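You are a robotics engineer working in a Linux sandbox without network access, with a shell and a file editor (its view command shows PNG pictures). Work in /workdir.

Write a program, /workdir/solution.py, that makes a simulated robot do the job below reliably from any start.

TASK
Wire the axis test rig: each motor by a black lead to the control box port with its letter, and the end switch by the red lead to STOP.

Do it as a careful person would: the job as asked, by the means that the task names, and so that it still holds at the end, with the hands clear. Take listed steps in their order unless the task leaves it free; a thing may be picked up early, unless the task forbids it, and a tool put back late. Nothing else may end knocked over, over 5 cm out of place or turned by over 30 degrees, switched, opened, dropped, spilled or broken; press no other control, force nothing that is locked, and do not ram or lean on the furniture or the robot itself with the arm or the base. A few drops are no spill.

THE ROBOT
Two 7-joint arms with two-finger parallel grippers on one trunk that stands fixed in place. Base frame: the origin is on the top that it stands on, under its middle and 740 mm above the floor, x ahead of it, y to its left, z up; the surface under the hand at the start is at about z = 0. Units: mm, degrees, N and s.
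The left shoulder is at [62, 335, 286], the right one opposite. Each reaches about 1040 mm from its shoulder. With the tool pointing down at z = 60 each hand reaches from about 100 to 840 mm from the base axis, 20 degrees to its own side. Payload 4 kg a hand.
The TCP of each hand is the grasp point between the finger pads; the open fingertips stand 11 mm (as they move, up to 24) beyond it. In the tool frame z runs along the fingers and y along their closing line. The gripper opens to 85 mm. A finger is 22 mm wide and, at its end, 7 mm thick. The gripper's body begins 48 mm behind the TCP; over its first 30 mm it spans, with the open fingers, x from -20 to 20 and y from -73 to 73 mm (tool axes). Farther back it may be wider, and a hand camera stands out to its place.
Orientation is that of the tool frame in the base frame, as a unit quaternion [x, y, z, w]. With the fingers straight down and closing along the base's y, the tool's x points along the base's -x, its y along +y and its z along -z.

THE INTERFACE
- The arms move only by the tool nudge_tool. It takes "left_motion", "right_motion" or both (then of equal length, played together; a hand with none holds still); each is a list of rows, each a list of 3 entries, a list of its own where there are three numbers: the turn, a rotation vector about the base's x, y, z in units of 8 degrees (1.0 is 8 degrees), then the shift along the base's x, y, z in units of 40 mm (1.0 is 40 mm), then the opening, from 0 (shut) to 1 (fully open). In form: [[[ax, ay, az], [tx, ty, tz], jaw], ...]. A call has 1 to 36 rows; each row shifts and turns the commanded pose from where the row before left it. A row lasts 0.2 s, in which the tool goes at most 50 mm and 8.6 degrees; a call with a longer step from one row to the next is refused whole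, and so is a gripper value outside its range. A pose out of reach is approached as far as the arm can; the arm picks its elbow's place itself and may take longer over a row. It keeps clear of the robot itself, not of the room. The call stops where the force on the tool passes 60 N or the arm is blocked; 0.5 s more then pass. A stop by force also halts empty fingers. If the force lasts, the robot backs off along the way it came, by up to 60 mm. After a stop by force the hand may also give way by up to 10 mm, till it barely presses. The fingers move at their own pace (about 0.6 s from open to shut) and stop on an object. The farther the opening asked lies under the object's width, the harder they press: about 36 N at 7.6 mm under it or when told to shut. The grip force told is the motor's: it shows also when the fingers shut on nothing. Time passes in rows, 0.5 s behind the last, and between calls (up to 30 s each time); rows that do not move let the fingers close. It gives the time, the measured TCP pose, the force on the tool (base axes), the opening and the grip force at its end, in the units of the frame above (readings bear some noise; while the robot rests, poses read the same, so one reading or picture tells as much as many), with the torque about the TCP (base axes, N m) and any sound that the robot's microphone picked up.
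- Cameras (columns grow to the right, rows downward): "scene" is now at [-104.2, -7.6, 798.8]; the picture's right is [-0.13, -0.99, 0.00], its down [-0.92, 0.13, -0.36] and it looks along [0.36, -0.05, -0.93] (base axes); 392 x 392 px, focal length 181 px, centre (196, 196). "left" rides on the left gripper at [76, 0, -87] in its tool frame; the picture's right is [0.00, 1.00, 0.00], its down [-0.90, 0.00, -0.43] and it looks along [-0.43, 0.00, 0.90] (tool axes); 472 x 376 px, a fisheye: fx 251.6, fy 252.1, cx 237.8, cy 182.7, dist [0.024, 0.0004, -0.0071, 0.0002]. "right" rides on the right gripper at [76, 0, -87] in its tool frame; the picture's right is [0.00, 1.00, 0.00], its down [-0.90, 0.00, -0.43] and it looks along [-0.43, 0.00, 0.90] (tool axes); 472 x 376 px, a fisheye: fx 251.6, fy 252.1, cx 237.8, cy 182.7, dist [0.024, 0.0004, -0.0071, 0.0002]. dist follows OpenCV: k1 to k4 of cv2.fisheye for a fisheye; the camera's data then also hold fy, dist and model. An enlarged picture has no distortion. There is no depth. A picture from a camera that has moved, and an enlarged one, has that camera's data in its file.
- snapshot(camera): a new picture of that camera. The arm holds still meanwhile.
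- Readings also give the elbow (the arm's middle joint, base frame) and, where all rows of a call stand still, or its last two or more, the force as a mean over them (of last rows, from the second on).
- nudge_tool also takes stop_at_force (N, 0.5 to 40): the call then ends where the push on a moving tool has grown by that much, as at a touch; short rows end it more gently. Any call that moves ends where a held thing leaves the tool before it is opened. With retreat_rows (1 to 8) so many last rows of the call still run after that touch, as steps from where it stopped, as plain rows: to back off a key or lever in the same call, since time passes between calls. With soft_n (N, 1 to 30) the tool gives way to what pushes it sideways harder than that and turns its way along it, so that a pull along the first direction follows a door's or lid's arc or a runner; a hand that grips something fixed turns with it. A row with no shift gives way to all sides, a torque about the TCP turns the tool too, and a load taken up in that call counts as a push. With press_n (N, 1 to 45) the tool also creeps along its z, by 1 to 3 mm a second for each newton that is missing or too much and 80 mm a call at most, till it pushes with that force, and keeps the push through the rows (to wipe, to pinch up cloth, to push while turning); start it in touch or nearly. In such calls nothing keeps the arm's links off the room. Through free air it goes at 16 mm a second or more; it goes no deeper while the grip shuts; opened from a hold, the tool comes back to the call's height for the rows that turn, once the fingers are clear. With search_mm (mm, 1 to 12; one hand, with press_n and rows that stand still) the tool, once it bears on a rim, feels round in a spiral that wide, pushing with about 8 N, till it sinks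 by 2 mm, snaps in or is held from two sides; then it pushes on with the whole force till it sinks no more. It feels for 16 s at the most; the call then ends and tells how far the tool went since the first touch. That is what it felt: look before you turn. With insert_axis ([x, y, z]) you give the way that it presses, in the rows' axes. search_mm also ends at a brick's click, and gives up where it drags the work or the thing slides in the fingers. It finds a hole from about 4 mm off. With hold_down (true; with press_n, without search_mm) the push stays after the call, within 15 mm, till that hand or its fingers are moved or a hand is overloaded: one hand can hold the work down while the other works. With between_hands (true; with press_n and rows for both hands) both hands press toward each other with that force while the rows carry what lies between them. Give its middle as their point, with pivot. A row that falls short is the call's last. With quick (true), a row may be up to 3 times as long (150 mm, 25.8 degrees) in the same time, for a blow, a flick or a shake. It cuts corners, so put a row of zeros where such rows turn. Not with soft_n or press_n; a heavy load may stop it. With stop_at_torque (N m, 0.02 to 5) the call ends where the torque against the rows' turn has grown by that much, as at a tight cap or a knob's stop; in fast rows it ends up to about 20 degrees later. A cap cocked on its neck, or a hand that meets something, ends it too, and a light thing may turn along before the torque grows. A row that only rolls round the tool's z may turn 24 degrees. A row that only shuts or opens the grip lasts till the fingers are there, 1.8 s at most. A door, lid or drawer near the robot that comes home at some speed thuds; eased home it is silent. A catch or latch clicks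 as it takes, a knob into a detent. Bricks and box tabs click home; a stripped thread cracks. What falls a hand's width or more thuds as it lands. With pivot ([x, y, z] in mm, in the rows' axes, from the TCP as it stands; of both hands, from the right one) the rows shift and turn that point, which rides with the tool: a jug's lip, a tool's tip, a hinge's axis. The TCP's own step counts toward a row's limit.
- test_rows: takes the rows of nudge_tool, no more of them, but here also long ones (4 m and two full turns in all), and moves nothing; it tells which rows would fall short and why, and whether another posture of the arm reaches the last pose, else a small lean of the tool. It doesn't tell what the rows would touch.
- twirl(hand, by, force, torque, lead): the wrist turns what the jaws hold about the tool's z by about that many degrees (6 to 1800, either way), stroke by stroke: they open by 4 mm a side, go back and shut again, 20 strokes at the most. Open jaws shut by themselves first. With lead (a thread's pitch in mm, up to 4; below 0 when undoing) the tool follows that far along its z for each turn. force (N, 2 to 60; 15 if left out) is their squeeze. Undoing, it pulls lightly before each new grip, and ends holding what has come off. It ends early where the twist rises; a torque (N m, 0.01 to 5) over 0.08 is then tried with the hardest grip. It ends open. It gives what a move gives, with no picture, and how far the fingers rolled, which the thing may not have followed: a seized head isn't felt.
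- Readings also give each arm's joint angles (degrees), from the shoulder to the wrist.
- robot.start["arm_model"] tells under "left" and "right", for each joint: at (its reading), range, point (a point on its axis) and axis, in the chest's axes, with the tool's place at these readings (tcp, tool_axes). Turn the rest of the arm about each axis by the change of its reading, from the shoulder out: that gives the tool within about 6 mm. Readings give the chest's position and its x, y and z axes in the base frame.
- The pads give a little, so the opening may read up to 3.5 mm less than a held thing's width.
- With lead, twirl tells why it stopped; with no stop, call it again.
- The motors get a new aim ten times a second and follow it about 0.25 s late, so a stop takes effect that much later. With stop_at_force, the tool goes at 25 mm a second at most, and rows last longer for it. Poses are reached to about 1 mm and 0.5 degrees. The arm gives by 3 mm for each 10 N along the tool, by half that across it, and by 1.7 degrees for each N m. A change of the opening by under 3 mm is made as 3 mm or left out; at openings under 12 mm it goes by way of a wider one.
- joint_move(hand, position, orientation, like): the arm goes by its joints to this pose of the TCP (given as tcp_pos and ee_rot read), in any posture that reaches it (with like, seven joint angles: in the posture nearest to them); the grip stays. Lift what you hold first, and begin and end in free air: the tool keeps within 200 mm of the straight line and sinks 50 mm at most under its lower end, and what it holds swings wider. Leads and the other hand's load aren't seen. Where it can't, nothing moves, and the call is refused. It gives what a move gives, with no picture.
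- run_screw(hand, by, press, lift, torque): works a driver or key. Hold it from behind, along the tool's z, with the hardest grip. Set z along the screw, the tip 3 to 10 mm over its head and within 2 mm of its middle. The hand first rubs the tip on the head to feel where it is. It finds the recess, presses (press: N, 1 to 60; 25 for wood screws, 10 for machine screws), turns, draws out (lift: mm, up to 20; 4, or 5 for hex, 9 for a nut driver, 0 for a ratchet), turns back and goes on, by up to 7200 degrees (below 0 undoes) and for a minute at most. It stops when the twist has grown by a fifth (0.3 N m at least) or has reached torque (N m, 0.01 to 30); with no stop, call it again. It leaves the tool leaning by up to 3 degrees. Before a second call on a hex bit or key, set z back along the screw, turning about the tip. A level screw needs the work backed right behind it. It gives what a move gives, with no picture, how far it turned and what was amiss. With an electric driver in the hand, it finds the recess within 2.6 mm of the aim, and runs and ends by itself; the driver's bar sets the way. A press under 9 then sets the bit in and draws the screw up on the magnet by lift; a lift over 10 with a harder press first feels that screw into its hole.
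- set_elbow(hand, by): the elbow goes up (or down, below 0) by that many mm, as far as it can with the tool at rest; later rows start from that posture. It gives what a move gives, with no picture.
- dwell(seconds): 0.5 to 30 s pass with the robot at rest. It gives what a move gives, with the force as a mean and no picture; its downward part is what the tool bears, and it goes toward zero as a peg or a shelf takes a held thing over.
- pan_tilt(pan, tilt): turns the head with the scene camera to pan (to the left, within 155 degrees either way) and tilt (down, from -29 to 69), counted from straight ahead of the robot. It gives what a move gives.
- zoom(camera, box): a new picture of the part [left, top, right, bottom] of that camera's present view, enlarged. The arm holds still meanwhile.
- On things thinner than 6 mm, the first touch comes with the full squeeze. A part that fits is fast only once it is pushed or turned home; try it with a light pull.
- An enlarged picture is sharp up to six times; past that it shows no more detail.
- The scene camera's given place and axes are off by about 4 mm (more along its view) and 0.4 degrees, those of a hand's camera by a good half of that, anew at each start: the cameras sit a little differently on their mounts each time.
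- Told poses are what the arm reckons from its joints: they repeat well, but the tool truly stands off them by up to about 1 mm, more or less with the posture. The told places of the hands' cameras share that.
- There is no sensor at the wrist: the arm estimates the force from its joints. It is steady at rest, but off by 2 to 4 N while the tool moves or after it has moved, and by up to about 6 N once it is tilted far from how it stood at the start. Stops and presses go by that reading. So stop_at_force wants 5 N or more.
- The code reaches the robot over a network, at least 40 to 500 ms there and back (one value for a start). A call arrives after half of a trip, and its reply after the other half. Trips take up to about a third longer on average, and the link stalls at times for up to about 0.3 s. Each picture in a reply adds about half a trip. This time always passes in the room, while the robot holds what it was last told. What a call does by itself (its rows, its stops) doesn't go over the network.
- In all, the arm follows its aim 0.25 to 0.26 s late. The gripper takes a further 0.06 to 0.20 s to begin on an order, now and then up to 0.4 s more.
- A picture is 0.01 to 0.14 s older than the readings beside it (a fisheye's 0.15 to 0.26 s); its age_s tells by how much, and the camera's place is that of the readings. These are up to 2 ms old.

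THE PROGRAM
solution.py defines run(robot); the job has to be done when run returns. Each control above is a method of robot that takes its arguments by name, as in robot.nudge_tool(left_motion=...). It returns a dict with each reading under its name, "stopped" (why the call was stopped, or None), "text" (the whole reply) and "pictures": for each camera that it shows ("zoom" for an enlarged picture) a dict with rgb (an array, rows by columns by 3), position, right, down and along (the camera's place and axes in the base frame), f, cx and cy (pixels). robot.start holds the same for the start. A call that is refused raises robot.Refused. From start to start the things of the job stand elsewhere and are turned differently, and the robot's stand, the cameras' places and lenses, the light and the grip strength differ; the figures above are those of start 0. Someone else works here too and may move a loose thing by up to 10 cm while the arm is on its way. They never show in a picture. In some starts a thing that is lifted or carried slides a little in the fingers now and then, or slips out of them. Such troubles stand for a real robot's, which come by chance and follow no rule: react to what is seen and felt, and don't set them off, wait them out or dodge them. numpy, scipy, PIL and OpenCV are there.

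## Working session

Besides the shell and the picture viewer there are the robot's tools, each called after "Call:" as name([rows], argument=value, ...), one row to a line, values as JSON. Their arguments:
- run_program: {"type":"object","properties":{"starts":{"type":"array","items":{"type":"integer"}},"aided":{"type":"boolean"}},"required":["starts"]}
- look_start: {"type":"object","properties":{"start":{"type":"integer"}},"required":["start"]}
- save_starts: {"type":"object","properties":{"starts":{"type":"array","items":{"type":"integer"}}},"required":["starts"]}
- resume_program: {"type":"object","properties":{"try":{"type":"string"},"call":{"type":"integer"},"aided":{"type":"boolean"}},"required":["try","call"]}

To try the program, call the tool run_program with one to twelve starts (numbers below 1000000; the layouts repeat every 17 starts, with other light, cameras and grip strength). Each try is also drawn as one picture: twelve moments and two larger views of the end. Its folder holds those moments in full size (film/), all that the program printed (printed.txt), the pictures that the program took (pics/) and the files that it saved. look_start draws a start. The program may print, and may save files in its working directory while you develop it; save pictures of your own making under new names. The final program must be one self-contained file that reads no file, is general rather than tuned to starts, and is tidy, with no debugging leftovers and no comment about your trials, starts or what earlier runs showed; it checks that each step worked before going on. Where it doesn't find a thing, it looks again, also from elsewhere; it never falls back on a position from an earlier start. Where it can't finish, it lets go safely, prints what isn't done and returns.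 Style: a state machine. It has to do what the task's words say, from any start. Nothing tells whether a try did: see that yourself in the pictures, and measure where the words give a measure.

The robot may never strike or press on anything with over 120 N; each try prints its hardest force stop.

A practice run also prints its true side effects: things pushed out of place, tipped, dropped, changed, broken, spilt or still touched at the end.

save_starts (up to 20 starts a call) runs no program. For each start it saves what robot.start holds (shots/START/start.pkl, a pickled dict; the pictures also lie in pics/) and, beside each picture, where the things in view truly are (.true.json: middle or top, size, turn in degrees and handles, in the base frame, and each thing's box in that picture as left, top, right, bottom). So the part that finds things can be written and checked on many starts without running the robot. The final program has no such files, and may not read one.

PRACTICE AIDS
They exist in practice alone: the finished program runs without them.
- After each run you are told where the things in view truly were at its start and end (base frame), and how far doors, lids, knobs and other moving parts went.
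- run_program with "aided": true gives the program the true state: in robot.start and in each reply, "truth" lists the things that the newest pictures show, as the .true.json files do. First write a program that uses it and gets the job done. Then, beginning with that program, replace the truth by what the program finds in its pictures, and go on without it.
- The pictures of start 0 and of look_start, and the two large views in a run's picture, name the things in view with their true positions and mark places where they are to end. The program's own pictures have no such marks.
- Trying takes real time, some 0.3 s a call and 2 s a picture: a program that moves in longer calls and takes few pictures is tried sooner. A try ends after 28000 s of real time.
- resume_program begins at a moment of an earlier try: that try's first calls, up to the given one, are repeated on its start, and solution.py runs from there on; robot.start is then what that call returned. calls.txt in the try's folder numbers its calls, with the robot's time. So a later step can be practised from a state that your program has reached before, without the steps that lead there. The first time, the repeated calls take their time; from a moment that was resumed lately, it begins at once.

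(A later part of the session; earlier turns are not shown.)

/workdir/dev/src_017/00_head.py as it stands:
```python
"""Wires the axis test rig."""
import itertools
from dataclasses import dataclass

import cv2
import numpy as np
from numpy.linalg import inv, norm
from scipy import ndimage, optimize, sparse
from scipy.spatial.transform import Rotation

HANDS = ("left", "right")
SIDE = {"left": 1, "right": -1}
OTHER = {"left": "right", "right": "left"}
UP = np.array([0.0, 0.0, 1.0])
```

View /workdir/dev/a.png

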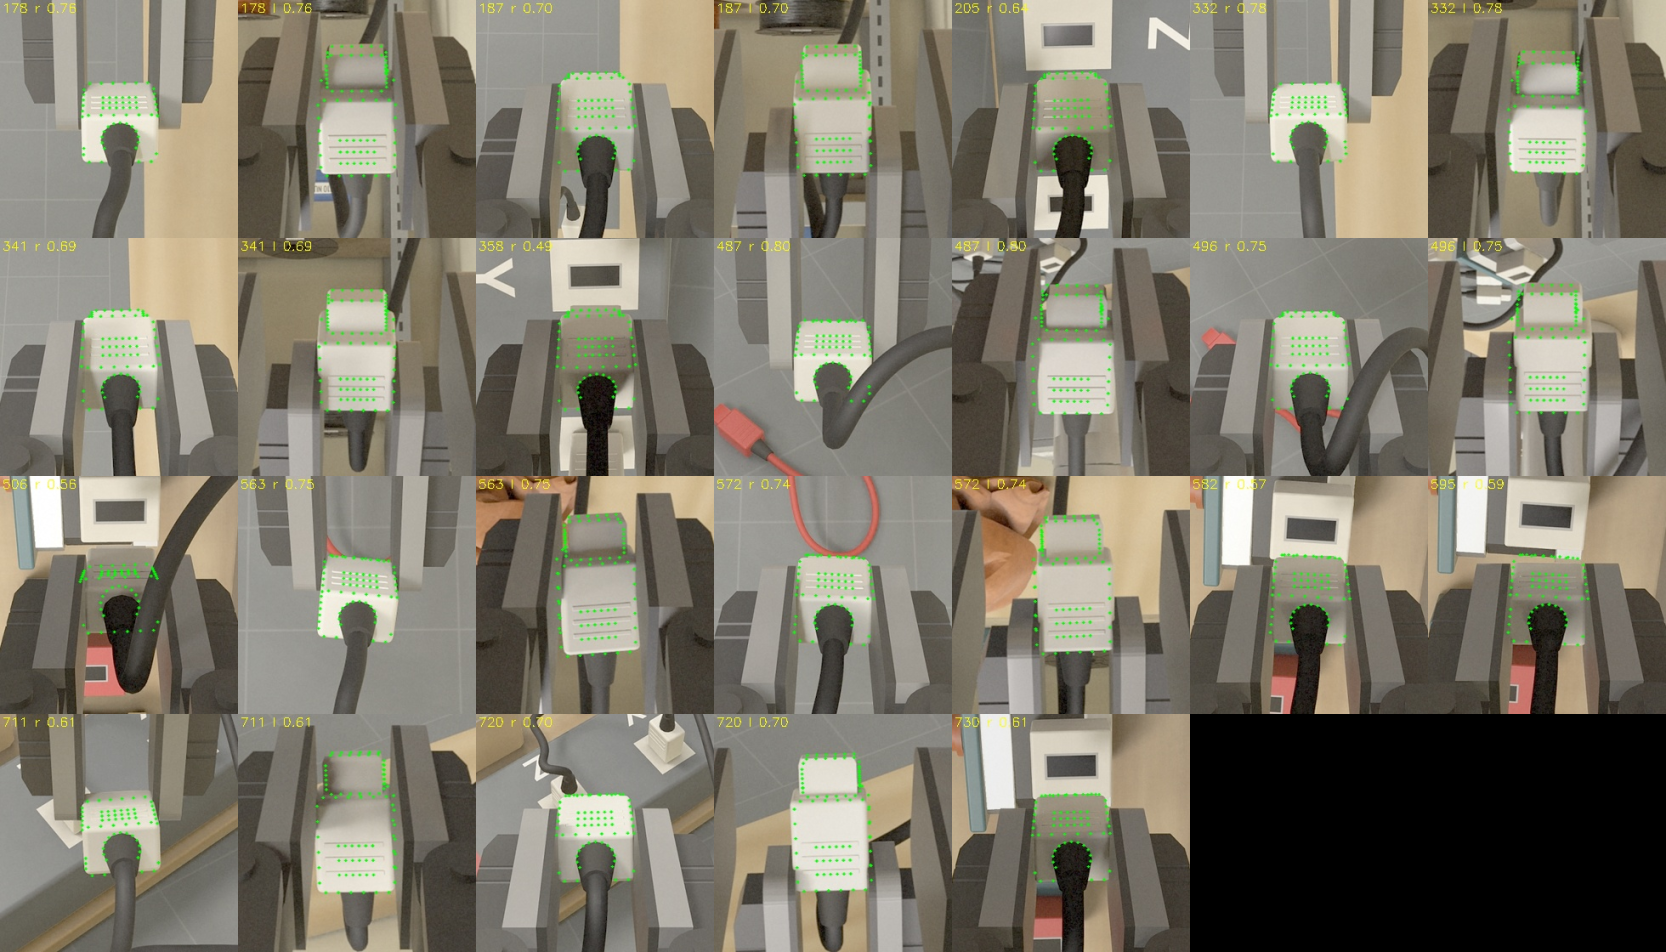

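```bash
cd /workdir; wc -l src/*.py; cat src/00_head.py src/10_geometry.py src/20_arm.py
```

```text
    17 src/00_head.py
    67 src/10_geometry.py
    83 src/20_arm.py
   276 src/30_motion.py
   124 src/40_camera.py
    57 src/45_topview.py
   175 src/50_rig.py
   170 src/55_plug.py
   134 src/57_held.py
   252 src/60_plan.py
    88 src/65_table.py
   592 src/70_job.py
  2035 total
"""Wires the axis test rig."""
import contextlib
import itertools
from dataclasses import dataclass

import cv2
import numpy as np
from numpy.linalg import inv, norm
from scipy import ndimage, optimize, sparse
from scipy.spatial.transform import Rotation

HANDS = ("left", "right")
SIDE = {"left": 1, "right": -1}
OTHER = {"left": "right", "right": "left"}
UP = np.array([0.0, 0.0, 1.0])


# ---------------------------------------------------------------- geometry
# Poses are 4 x 4 matrices in the base frame; lengths are in mm.

def unit(v):
    v = np.asarray(v, float)
    return v / np.maximum(np.linalg.norm(v, axis=-1, keepdims=True), 1e-9)


def heading(degrees):
    """The level unit vector that points that way."""
    a = np.radians(degrees)
    return np.array([np.cos(a), np.sin(a), 0.0])


def pose(point, z, x):
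    """The pose at a point, with this z axis and its x axis as near to x as can be."""
    z = unit(z)
    x = unit(np.asarray(x, float) - z * np.dot(x, z))
    T = np.eye(4)
    T[:3] = np.stack([x, np.cross(z, x), z, point], 1)
    return T


def step(shift=(0, 0, 0), turn=(0, 0, 0)):
    """The pose that is shifted, and turned by a rotation vector in degrees."""
    T = np.eye(4)
    T[:3, :3] = Rotation.from_rotvec(np.asarray(turn, float), degrees=True).as_matrix()
    T[:3, 3] = shift
    return T


def moved(T, shift):
    """The pose T, shifted along the base's axes."""
    return step(shift) @ T


def apply(T, points):
    return np.asarray(points, float) @ np.swapaxes(T[..., :3, :3], -1, -2) + (
        T[:3, 3] if T.ndim == 2 else T[..., None, :3, 3])


def turn_between(A, B):
    """The rotation vector (degrees, base axes) that turns pose A into pose B."""
    return Rotation.from_matrix(B[..., :3, :3] @ np.swapaxes(A[..., :3, :3], -1, -2)).as_rotvec(degrees=True)


def blend(A, B, count, long_way=False):
    """Poses from A (left out) to B: a straight line, an even lean of z and an even roll about z."""
    axis = np.cross(A[:3, 2], B[:3, 2])
    lean = unit(axis) * np.arctan2(norm(axis), A[:3, 2] @ B[:3, 2])
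    x = Rotation.from_rotvec(lean).apply(A[:3, 0])
    roll = np.arctan2(np.cross(x, B[:3, 0]) @ B[:3, 2], x @ B[:3, 0])
    if long_way:
        roll -= 2 * np.pi * np.sign(roll)
    s = np.arange(1, count + 1)[:, None] / count
    T = np.tile(np.eye(4), (count, 1, 1))
    T[:, :3, :3] = (Rotation.from_rotvec(s * lean).as_matrix() @ A[:3, :3]
                    @ Rotation.from_rotvec(s * [0, 0, roll]).as_matrix())
    T[:, :3, 3] = A[:3, 3] + s * (B[:3, 3] - A[:3, 3])
    return T


def box_distance(T, half, points):
    """How far points are from the box with its middle at pose T."""
    d = np.abs((points - T[:3, 3]) @ T[:3, :3]) - half
    return norm(np.maximum(d, 0), axis=-1) + np.minimum(d.max(-1), 0)


# ---------------------------------------------------------------- the arms' model

# Balls (x, y, z, radius) that cover a hand in its tool frame, without the fingertips.
HAND_BALLS = np.array([
    [0, 0, -15, 22], [0, 38, -42, 24], [0, -38, -42, 24], [0, 0, -78, 42], [0, 0, -128, 42],
    [78, 0, -98, 25], [55, 25, -155, 28], [55, -25, -155, 28], [-42, 0, -105, 25],
    [0, 0, -190, 40], [0, 0, -250, 40]], float)
# Balls along an arm: share of the upper arm, share of the forearm, radius.
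ARM_BALLS = np.array([[0, 0, 78], [.25, 0, 58], [.5, 0, 50], [.75, 0, 50], [1, 0, 58],
                      [1, .25, 47], [1, .5, 42], [1, .75, 42], [1, 1, 50]])
RADII = np.r_[ARM_BALLS[:, 2], HAND_BALLS[:, 3]]
# The head's post as boxes: middle and half size.
POST = [((0, 0, 28), (50, 50, 28)), ((5, 0, 82), (55, 28, 26)), ((-15, 0, 450), (35, 22, 350))]


class Arm:
    """Kinematics of one arm, for many postures at a time (radians)."""

    def __init__(self, model, chest):
        self.at = np.radians(model["at"])
        self.low, self.high = np.radians(model["range"]).T
        self.points = np.array(model["point"]) + chest
        self.axes = unit(model["axis"])
        self.tool = pose(np.array(model["tcp"]) + chest, model["tool_axes"][2], model["tool_axes"][0])
        self.skew = np.array([np.cross(np.eye(3), a) for a in self.axes])
        self.column = self.points[1] * np.array([[1, 1, s] for s in (.15, .43, .72)])

    def forward(self, q):
        """Tool poses, and the joints' points and axes."""
        d = (q - self.at)[..., None, None]
        turns = np.eye(3) + np.sin(d) * self.skew + (1 - np.cos(d)) * (self.skew @ self.skew)
        R, t = np.tile(np.eye(3), (len(q), 1, 1)), np.zeros((len(q), 3))
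        points, axes = np.zeros((2, len(q), 7, 3))
        for j in range(7):
            points[:, j], axes[:, j] = R @ self.points[j] + t, R @ self.axes[j]
            R = R @ turns[:, j]
            t = points[:, j] - R @ self.points[j]
        T = np.tile(np.eye(4), (len(q), 1, 1))
        T[:, :3, :3], T[:, :3, 3] = R @ self.tool[:3, :3], R @ self.tool[:3, 3] + t
        return T, points, axes

    def solve(self, q, goals, rounds):
        """Steps postures toward tool poses, shunning the joints' ends. Gives them and how far they miss."""
        for i in range(rounds + 1):
            T, points, axes = self.forward(q)
            error = np.c_[(goals[:, :3, 3] - T[:, :3, 3]) / 300, np.radians(turn_between(T, goals))]
            miss = 300 * norm(error, axis=1)
            if i == rounds:
                return q, miss
            error *= np.minimum(1, 150 / np.maximum(miss, 1e-6))[:, None]
            J = np.concatenate([np.cross(axes, T[:, None, :3, 3] - points) / 300, axes], 2)
            push = 0.3 * (np.maximum(self.low + 0.35 - q, 0) - np.maximum(q - self.high + 0.35, 0))
            Jt = np.swapaxes(J, 1, 2)
            rest = error[..., None] - Jt @ push[..., None]
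            q = q + push + (J @ np.linalg.solve(Jt @ J + 0.002 * np.eye(6), rest))[..., 0]
            q = np.clip(q, self.low, self.high)

    def seeds(self, goals):
        """Elbow-up postures to start the search from, eight for each tool pose."""
        wrist = apply(goals, [[0, 0, -310]])[:, 0] - self.points[1]
        swing = -np.arctan2(wrist[:, 1], wrist[:, 0]) * -self.axes[0, 2]
        shapes = np.radians([[s, 40, t, 95, 0, 45, r] for s, t in ((0, 0), (35, -50), (-35, 50), (0, 180))
                             for r in (-90, 90)])
        q = np.tile(shapes, (len(goals), 1, 1))
        q[..., 0] += swing[:, None]
        return np.clip((q + np.pi) % (2 * np.pi) - np.pi, self.low, self.high)

    def balls(self, q):
        """The middles of the balls that cover the arm and its hand."""
        T, points, _ = self.forward(q)
        shoulder, elbow, wrist = (points[:, None, j] for j in (1, 3, 5))
        links = shoulder + ARM_BALLS[:, :1] * (elbow - shoulder) + ARM_BALLS[:, 1:2] * (wrist - elbow)
        return np.concatenate([links, apply(T, HAND_BALLS[:, :3])], 1)

    def slack(self, q):
        """Degrees to the nearest end of a joint."""
        return np.degrees(np.minimum(q - self.low, self.high - q).min(-1))


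def oddness(q):
    """How far postures are from the plain elbow-up one, as a small cost."""
    return 0.08 * (np.abs(q[:, [0, 2]]).sum(1) + np.abs(q[:, 1] - 0.7))
```

```bash
cd /workdir; cat src/30_motion.py src/40_camera.py
```

```text
# ---------------------------------------------------------------- moving

TRAVEL_HEIGHT = 280  # over the arches of plugged leads
ROOM_X = (-190, 720)  # no link goes farther back or ahead than this
OPENING = 85.0
GUARD = 9  # N: more than this on a moving hand means that it has met or caught something


class Setback(Exception):
    """A step did not work; the state machine decides how to go on."""


class Mover:
    """Plans and makes the arms' motions, and keeps the latest readings."""

    def __init__(self, robot):
        self.robot, self.now = robot, robot.start
        chest = np.array(self.now["chest position"])
        self.arms = {h: Arm(self.now["arm_model"][h], chest) for h in HANDS}
        self.jaw = {h: 1.0 for h in HANDS}
        self.post = [(step(middle), np.array(half)) for middle, half in POST]
        self.things = []
        self.still = True
        self.snaps = self.pops = 0  # how many plugs have been heard to go home, and to come out

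    def tool(self, hand):
        T = step(self.now[hand + "_tcp_pos"])
        T[:3, :3] = Rotation.from_quat(self.now[hand + "_ee_rot"]).as_matrix()
        return T

    def joints(self, hand):
        return np.radians([self.now[hand + "_joint angles"]])

    def width(self, hand):
        return self.now[hand + "_gripper_width"]

    def force(self, hand):
        return np.array(self.now[hand + "_force"])

    def balls(self, hand):
        return self.arms[hand].balls(self.joints(hand))

    # -- judging

    def clearance(self, hand, q, other):
        """The least gap of each posture to the table, the room, the things and the robot."""
        arm = self.arms[hand]
        balls = arm.balls(q)
        links = len(ARM_BALLS)
        floor = np.r_[np.full(links, 90), np.full(len(HAND_BALLS), -10)]
        gap = np.minimum.reduce([balls[..., 2] - floor, balls[..., 0] - ROOM_X[0], ROOM_X[1] - balls[..., 0]]
                                + [box_distance(T, half, balls) for T, half in self.post + self.things])
        own = np.concatenate([np.tile(arm.column, (len(q), 1, 1)), balls[:, :3]], 1)
        for part, against, radii in ((slice(links, None), own, [48, 48, 48, 65, 50, 50]), (slice(None), other, RADII),
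                                     (slice(None), self.arms[OTHER[hand]].column[None], 48)):
            apart = norm(balls[:, part, None] - against[:, None], axis=-1) - radii
            gap[:, part] = np.minimum(gap[:, part], apart.min(-1))
        return (gap - RADII).min(1)

    def ease(self, hand, q, miss, other):
        """From 0 to 1 for postures that will do, the more the freer; below 0 for the others."""
        arm = self.arms[hand]
        worst = np.minimum(self.clearance(hand, q, other) / 40, (arm.slack(q) - 2) / 20)
        return np.where(miss < 5, np.minimum(worst, 1), -1)

    def trace(self, hand, q, paths, other=None, grace=0):
        """Follows one path from each posture, forgiving some want of room at its first steps.

        Gives the last postures and the paths' ease."""
        other = self.balls(OTHER[hand]) if other is None else other
        other = np.broadcast_to(other, (len(q),) + other.shape[1:])
        q, ease = q.copy(), np.ones(len(q))
        for k in range(paths.shape[1]):
            live = np.flatnonzero(ease > 0)
            if len(live):
                q[live], miss = self.arms[hand].solve(q[live], paths[live, k], 4)
                gone = norm((paths[live, k] - paths[live, 0])[:, :3, 3], axis=1)
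                here = self.ease(hand, q[live], miss, other[live]) + grace * (miss < 5) * (gone < 120)
                ease[live] = np.minimum(ease[live], here)
        return q, ease

    def try_out(self, hand, paths):
        """Traces paths from where the arm stands, be that a tight place."""
        q = self.joints(hand)
        grace = max(0, 0.15 - self.ease(hand, q, 0, self.balls(OTHER[hand]))[0])
        return self.trace(hand, np.repeat(q, len(paths), 0), paths, grace=grace)

    def postures(self, hand, paths, other=None):
        """For each path the best posture to begin it in, the posture at its end, and its worth."""
        arm = self.arms[hand]
        count = len(paths)
        seeds = np.concatenate([arm.seeds(paths[:, 0]), np.tile(self.joints(hand), (count, 1, 1))], 1)
        which = np.repeat(np.arange(count), seeds.shape[1])
        begin, _ = arm.solve(seeds.reshape(-1, 7), paths[which, 0], 22)
        end, ease = self.trace(hand, begin, paths[which], None if other is None else other[which])
        way = np.abs(begin - self.joints(hand)).max(1)
        worth = np.where(ease > 0, 2 + ease - 0.05 * way - (oddness(begin) + oddness(end)) / 2, -1)
        worth = worth.reshape(count, -1)
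        best = worth.argmax(1) + seeds.shape[1] * np.arange(count)
        return begin[best], end[best], worth.max(1)

    def rows(self, hand, path, speed=46):
        rows, last = [], self.tool(hand)
        for T in path:
            turn, shift = turn_between(last, T), T[:3, 3] - last[:3, 3]
            n = int(max(1, np.ceil(norm(shift) / speed), np.ceil(norm(turn) / 8.4)))
            rows += [[(turn / n / 8).tolist(), (shift / n / 40).tolist(), self.jaw[hand]]] * n
            last = T
        return rows

    def in_reach(self, hand, path):
        """Asks the robot whether the arm, as it stands, can follow the path."""
        keep = np.unique(np.linspace(len(path) - 1, 0, min(len(path), 36)).round().astype(int))
        path = np.concatenate([[self.tool(hand)], path[keep]])
        rows = [[(turn_between(A, B) / 8).tolist(), ((B - A)[:3, 3] / 40).tolist(), self.jaw[hand]]
                for A, B in zip(path, path[1:])]
        return "fall short" not in self.robot.test_rows(**{hand + "_motion": rows})["text"]

    # -- acting

    def note(self, reply, still=False):
        self.now, self.still = reply, still
        heard = "".join(line for line in reply["text"].splitlines() if line.startswith("heard"))
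        self.snaps += heard.count("snap")
        self.pops += heard.count("pop")

    def send(self, hand, rows, **options):
        self.note(self.robot.nudge_tool(**{hand + "_motion": rows}, **options))

    def rest(self):
        """Lets the arms come fully to rest."""
        if not self.still:
            self.note(self.robot.dwell(seconds=0.5), still=True)

    def attempt(self, hand, path, speed=46, guard=None):
        """Moves through the poses, stopping at a touch of the guard's force; tells whether it arrived."""
        rows = self.rows(hand, path, speed)
        for k in range(0, len(rows), 36):
            self.send(hand, rows[k:k + 36], **({"stop_at_force": guard} if guard else {}))
            if self.now["stopped"]:
                return False
        tool = self.tool(hand)
        return norm((path[-1] - tool)[:3, 3]) < 5 and norm(turn_between(path[-1], tool)) < 3

    def follow(self, hand, path, speed=46, guard=None):
        if not self.attempt(hand, path, speed, guard):
            raise Setback(f"the {hand} arm did not arrive ({self.now['stopped'] or 'out of reach'})")

    def retrace(self, hand, path):
        """Goes back along a path from the nearest of its poses."""
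        nearest = norm((path - self.tool(hand))[:, :3, 3], axis=1).argmin()
        self.attempt(hand, path[nearest::-1], 25, GUARD)

    def settle(self, hand, goal):
        """Takes out what is left of the way to a pose."""
        tool = self.tool(hand)
        if norm((goal - tool)[:3, 3]) > 0.6 or norm(turn_between(tool, goal)) > 0.7:
            self.follow(hand, [goal])

    def freest(self, hand, goals):
        """The first of these poses that the arm can go straight to, or else the freest."""
        paths = np.array([blend(self.tool(hand), goal, 4) for goal in goals])
        _, ease = self.try_out(hand, paths)
        order = np.argsort(-np.minimum(ease, 0.1), kind="stable")
        return goals[next((k for k in order[:4] if self.in_reach(hand, paths[k])), order[0])]

    def set_jaw(self, hand, width):
        self.jaw[hand] = float(min(width / OPENING, 1))
        self.send(hand, [[[0, 0, 0], [0, 0, 0], self.jaw[hand]]])

    def ways_up(self, T):
        """Poses at the height for travel that a hand might rise to, the plainest first."""
        ways = [UP, -T[:3, 2]] + [UP + slant * heading(a) for slant in (0.25, 0.5) for a in range(0, 360, 45)]
        return [moved(T, way / way[2] * max(0, TRAVEL_HEIGHT - T[2, 3])) for way in ways if way[2] > 0.3]

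    def way_up(self, hand, T, q):
        """The first of them that is free from this posture, and the posture there."""
        tops = self.ways_up(T)
        q, ease = self.trace(hand, np.tile(q, (len(tops), 1)), np.array([blend(T, top, 4) for top in tops]))
        best = np.minimum(ease, 0.25).argmax()
        return tops[best], q[best]

    def swing(self, hand, goal, posture):
        """Goes to a pose by the arm's joints."""
        try:
            self.note(self.robot.joint_move(
                hand=hand, position=goal[:3, 3].tolist(), like=np.degrees(posture).tolist(),
                orientation=Rotation.from_matrix(goal[:3, :3]).as_quat().tolist()))
        except self.robot.Refused as why:
            raise Setback(f"no way for the {hand} arm: {why}")

    def reach(self, hand, goal, posture):
        """Brings an empty hand to a pose, over the things on the table, in about that posture."""
        start = self.tool(hand)
        top, like = self.way_up(hand, goal, posture)
        near = norm((goal - start)[:3, 3]) < 130 and norm(turn_between(start, goal)) < 100
        corners = [start, goal] if near else [start, self.way_up(hand, start, self.joints(hand))[0], top, goal]
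        for long_way in (False, True):
            path = route(corners, long_way)
            end, ease = self.try_out(hand, path[None])
            if ease[0] > 0.05 and np.abs(end - posture).max() < 0.7 and self.in_reach(hand, path):
                return self.follow(hand, path)
        if not self.back_off(hand):
            raise Setback(f"the {hand} hand has caught on something")
        self.swing(hand, top, like)
        if norm((goal - self.tool(hand))[:3, 3]) > 3:
            self.follow(hand, [goal])

    def back_off(self, hand, guard=GUARD):
        """Raises a hand to the height for travel; tells whether it got there without catching on anything."""
        start = self.tool(hand)
        if start[2, 3] > TRAVEL_HEIGHT - 5:
            return True
        return self.attempt(hand, [self.freest(hand, self.ways_up(start))], 5, guard) or not self.now["stopped"]

    def best_way(self, hand, options, counts, judge):
        """Of ways from the present pose, given as worth and corners, the best that the arm can follow."""
        paths = np.array([sketch(corners, counts) for _, corners in options])
        _, ease = self.try_out(hand, paths)
        worth = ease + [worth for worth, _ in options] + judge(paths)
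        for k in np.argsort(-worth + 99 * (ease <= 0))[:min(5, np.sum(ease > 0))]:
            if self.in_reach(hand, route(options[k][1])):
                return options[k][1]
        raise Setback(f"there is no place that the {hand} arm can get to")

    def go_to_one(self, hand, paths, bonus=0):
        """Brings an empty hand to the beginning of the best path that it can follow; gives its number."""
        begin, _, worth = self.postures(hand, paths)
        worth = np.where(worth > 0, worth + bonus, -np.inf)
        for k in np.argsort(-worth)[:min(4, np.isfinite(worth).sum())]:
            try:
                self.reach(hand, paths[k, 0], begin[k])
            except Setback as why:
                print(why)
                continue
            if paths.shape[1] == 1 or self.in_reach(hand, paths[k, 1:]):
                return k
        raise Setback(f"the {hand} arm has no posture for this")

    def unwind(self, hand):
        """Brings an arm with something hanging from its hand into a plain posture, at its present height."""
        spots = np.array([pose((430, SIDE[hand] * 200, self.tool(hand)[2, 3]), -UP, heading(a))
                          for a in range(0, 360, 45)])
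        begin, _, worth = self.postures(hand, spots[:, None])
        self.swing(hand, spots[worth.argmax()], begin[worth.argmax()])

    def park(self, hand):
        """Takes a hand aside, out of the other's way and out of the head's view."""
        side = SIDE[hand]
        tool = self.tool(hand)
        if side * tool[1, 3] < 470 or tool[2, 3] < 300:
            spots = [pose((380, side * 500, 340), -UP, heading(a)) for a in range(0, 360, 45)]
            self.go_to_one(hand, np.array(spots)[:, None])
        if self.jaw[hand] < 1:
            self.set_jaw(hand, OPENING)


def route(corners, long_way=False):
    """A path through poses, in steps that the arm takes in one row each; turns may go the long way."""
    parts = []
    for A, B in zip(corners, corners[1:]):
        turn = norm(turn_between(A, B))
        around = long_way and turn > 60
        count = max(norm((B - A)[:3, 3]) / 45, (380 - turn if around else turn) / 8)
        if count > 0.02:
            parts.append(blend(A, B, int(np.ceil(count)), around))
    return np.concatenate(parts) if parts else corners[-1][None]


def sketch(corners, counts, long_way=False):
    """A path through poses in a fixed number of steps."""
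    return np.concatenate([corners[0][None]] + [
        blend(A, B, count, long_way and norm(turn_between(A, B)) > 60)
        for A, B, count in zip(corners, corners[1:], counts)])


# ---------------------------------------------------------------- pictures

CAMERA_IN_TOOL = pose((75.7, 0, -87.1), (-0.43, 0, 0.903), (0, 1, 0))


def camera_pose(camera, data, mover):
    """A hand's camera is placed by its tool, so that the two always agree."""
    if camera in HANDS:
        return mover.tool(camera) @ CAMERA_IN_TOOL
    return pose(data["position"], data["along"], data["right"])


class Picture:
    """An undistorted picture with its camera's pose (x right, y down, z along)."""

    def __init__(self, camera, data, fixes, mover):
        self.camera, self.fixes = camera, fixes
        self.rgb = data["rgb"].astype(np.float32)
        self.told = camera_pose(camera, data, mover)
        self.f, self.middle = data["f"], np.array([data["cx"], data["cy"]]) - 0.5
        self.balls = np.concatenate([mover.balls(hand)[0] for hand in HANDS])
        self.fingers = [box for hand in HANDS for box in finger_boxes(mover.tool(hand), mover.width(hand))]

    @property
    def pose(self):
        return self.told @ self.fixes[self.camera]

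    @property
    def eye(self):
        return self.pose[:3, 3]

    def project(self, points, T=None):
        T = self.pose if T is None else T
        local = (np.asarray(points, float) - T[:3, 3]) @ T[:3, :3]
        return self.f * local[..., :2] / np.maximum(local[..., 2:], 1) + self.middle

    def ray(self, pixel):
        return unit(self.pose[:3, :3] @ np.r_[(np.asarray(pixel) - self.middle) / self.f, 1])

    def sees(self, points, margin=2, boxes=()):
        """Which points are within the frame, and neither behind a finger nor behind one of the boxes."""
        uv = self.project(points)
        seen = ((uv >= margin) & (uv < np.array(self.rgb.shape[1::-1]) - 1 - margin)).all(-1)
        for T, half in [*self.fingers, *boxes]:
            seen &= ~hidden_by(T, half, self.eye, points)
        return seen

    def sample(self, points, image=None):
        """The picture's values at a grid of points."""
        uv = self.project(points).astype(np.float32)
        return cv2.remap(self.rgb if image is None else image, uv, None, cv2.INTER_LINEAR,
                         borderMode=cv2.BORDER_REPLICATE)


def hidden_by(T, half, eye, points):
    """Which points lie behind a box, seen from the eye."""
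    origin = (eye - T[:3, 3]) @ T[:3, :3]
    ray = (np.asarray(points) - eye) @ T[:3, :3]
    ray = np.where(np.abs(ray) < 1e-9, 1e-9, ray)
    a, b = (-half - origin) / ray, (half - origin) / ray
    enter = np.maximum.reduce(list(np.moveaxis(np.minimum(a, b), -1, 0)))
    leave = np.minimum.reduce(list(np.moveaxis(np.maximum(a, b), -1, 0)))
    return (enter < leave) & (enter < 1) & (leave > 0)


def finger_reach(width):
    """How far the fingertips stand beyond the TCP at this opening."""
    return 23.6 - 12.6 * (max(width, 0) / OPENING) ** 2.6


def finger_boxes(tool, width):
    """Boxes round the fingers and the links behind them."""
    tip = finger_reach(width)
    return [(tool @ step((0, side * (width / 2 + y), tip - z)), np.array(half))
            for side in (-1, 1)
            for y, z, half in ((3.5, 19, (11, 3.5, 19)), (9, 24, (8, 6, 17)), (14, 62, (20, 17, 24)))]


def grid(T, half_x, half_y, pitch):
    """Points on the x-y plane of pose T: columns along x, rows along y."""
    x, y = np.meshgrid(np.arange(-half_x, half_x + pitch / 2, pitch), np.arange(-half_y, half_y + pitch / 2, pitch))
    return apply(T, np.stack([x, y, 0 * x], -1))


class Eyes:
    """Takes enlarged pictures, and holds what has been learnt about the cameras' mounts."""

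    def __init__(self, robot, mover):
        self.robot, self.mover = robot, mover
        self.lenses = dict(robot.start["pictures"])
        self.fixes = {camera: np.eye(4) for camera in self.lenses}

    def pixels(self, camera, points):
        """Where points are in a camera's plain picture."""
        lens = self.lenses[camera]
        local = apply(inv(camera_pose(camera, lens, self.mover) @ self.fixes[camera]), points)
        off = np.maximum(norm(local[:, :2], axis=1), 1e-6)
        angle = np.arctan2(off, local[:, 2])
        if lens.get("model") == "fisheye":
            radius = angle * np.polyval([*lens["dist"][::-1], 1], angle ** 2)
        else:
            radius = np.tan(np.minimum(angle, 1.4))
        return lens["f"] * (radius / off)[:, None] * local[:, :2] + [lens["cx"], lens["cy"]]

    def take(self, camera, middle, radius):
        """An enlarged picture of what is within that radius of a point."""
        self.mover.rest()
        size = np.array(self.lenses[camera]["rgb"].shape[1::-1])
        uv = self.pixels(camera, np.array([middle + radius * heading(a) for a in range(0, 360, 30)]))
        half = np.clip(np.ptp(uv, axis=0).max() / 2, size.max() / 12, size.min() / 2)
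        centre = np.clip((uv.min(0) + uv.max(0)) / 2, half, size - half)
        box = np.clip(np.r_[centre - half, centre + half], 0, np.r_[size, size])
        reply = self.robot.zoom(camera=camera, box=box.tolist())
        return Picture(camera, reply["pictures"]["zoom"], self.fixes, self.mover)


def view_pose(target, distance, yaw, lean, aside=0):
    """A tool pose whose camera has the target in clear view.

    With lean 0 the fingers point down; with more, they swing away under the camera."""
    T = pose((0, 0, 0), -UP, heading(yaw)) @ step(turn=(aside, 0, 0)) @ step(turn=(0, lean, 0))
    return moved(T, target - apply(T, CAMERA_IN_TOOL[:3, 3] + distance * unit((-0.25, 0, 1))))
```

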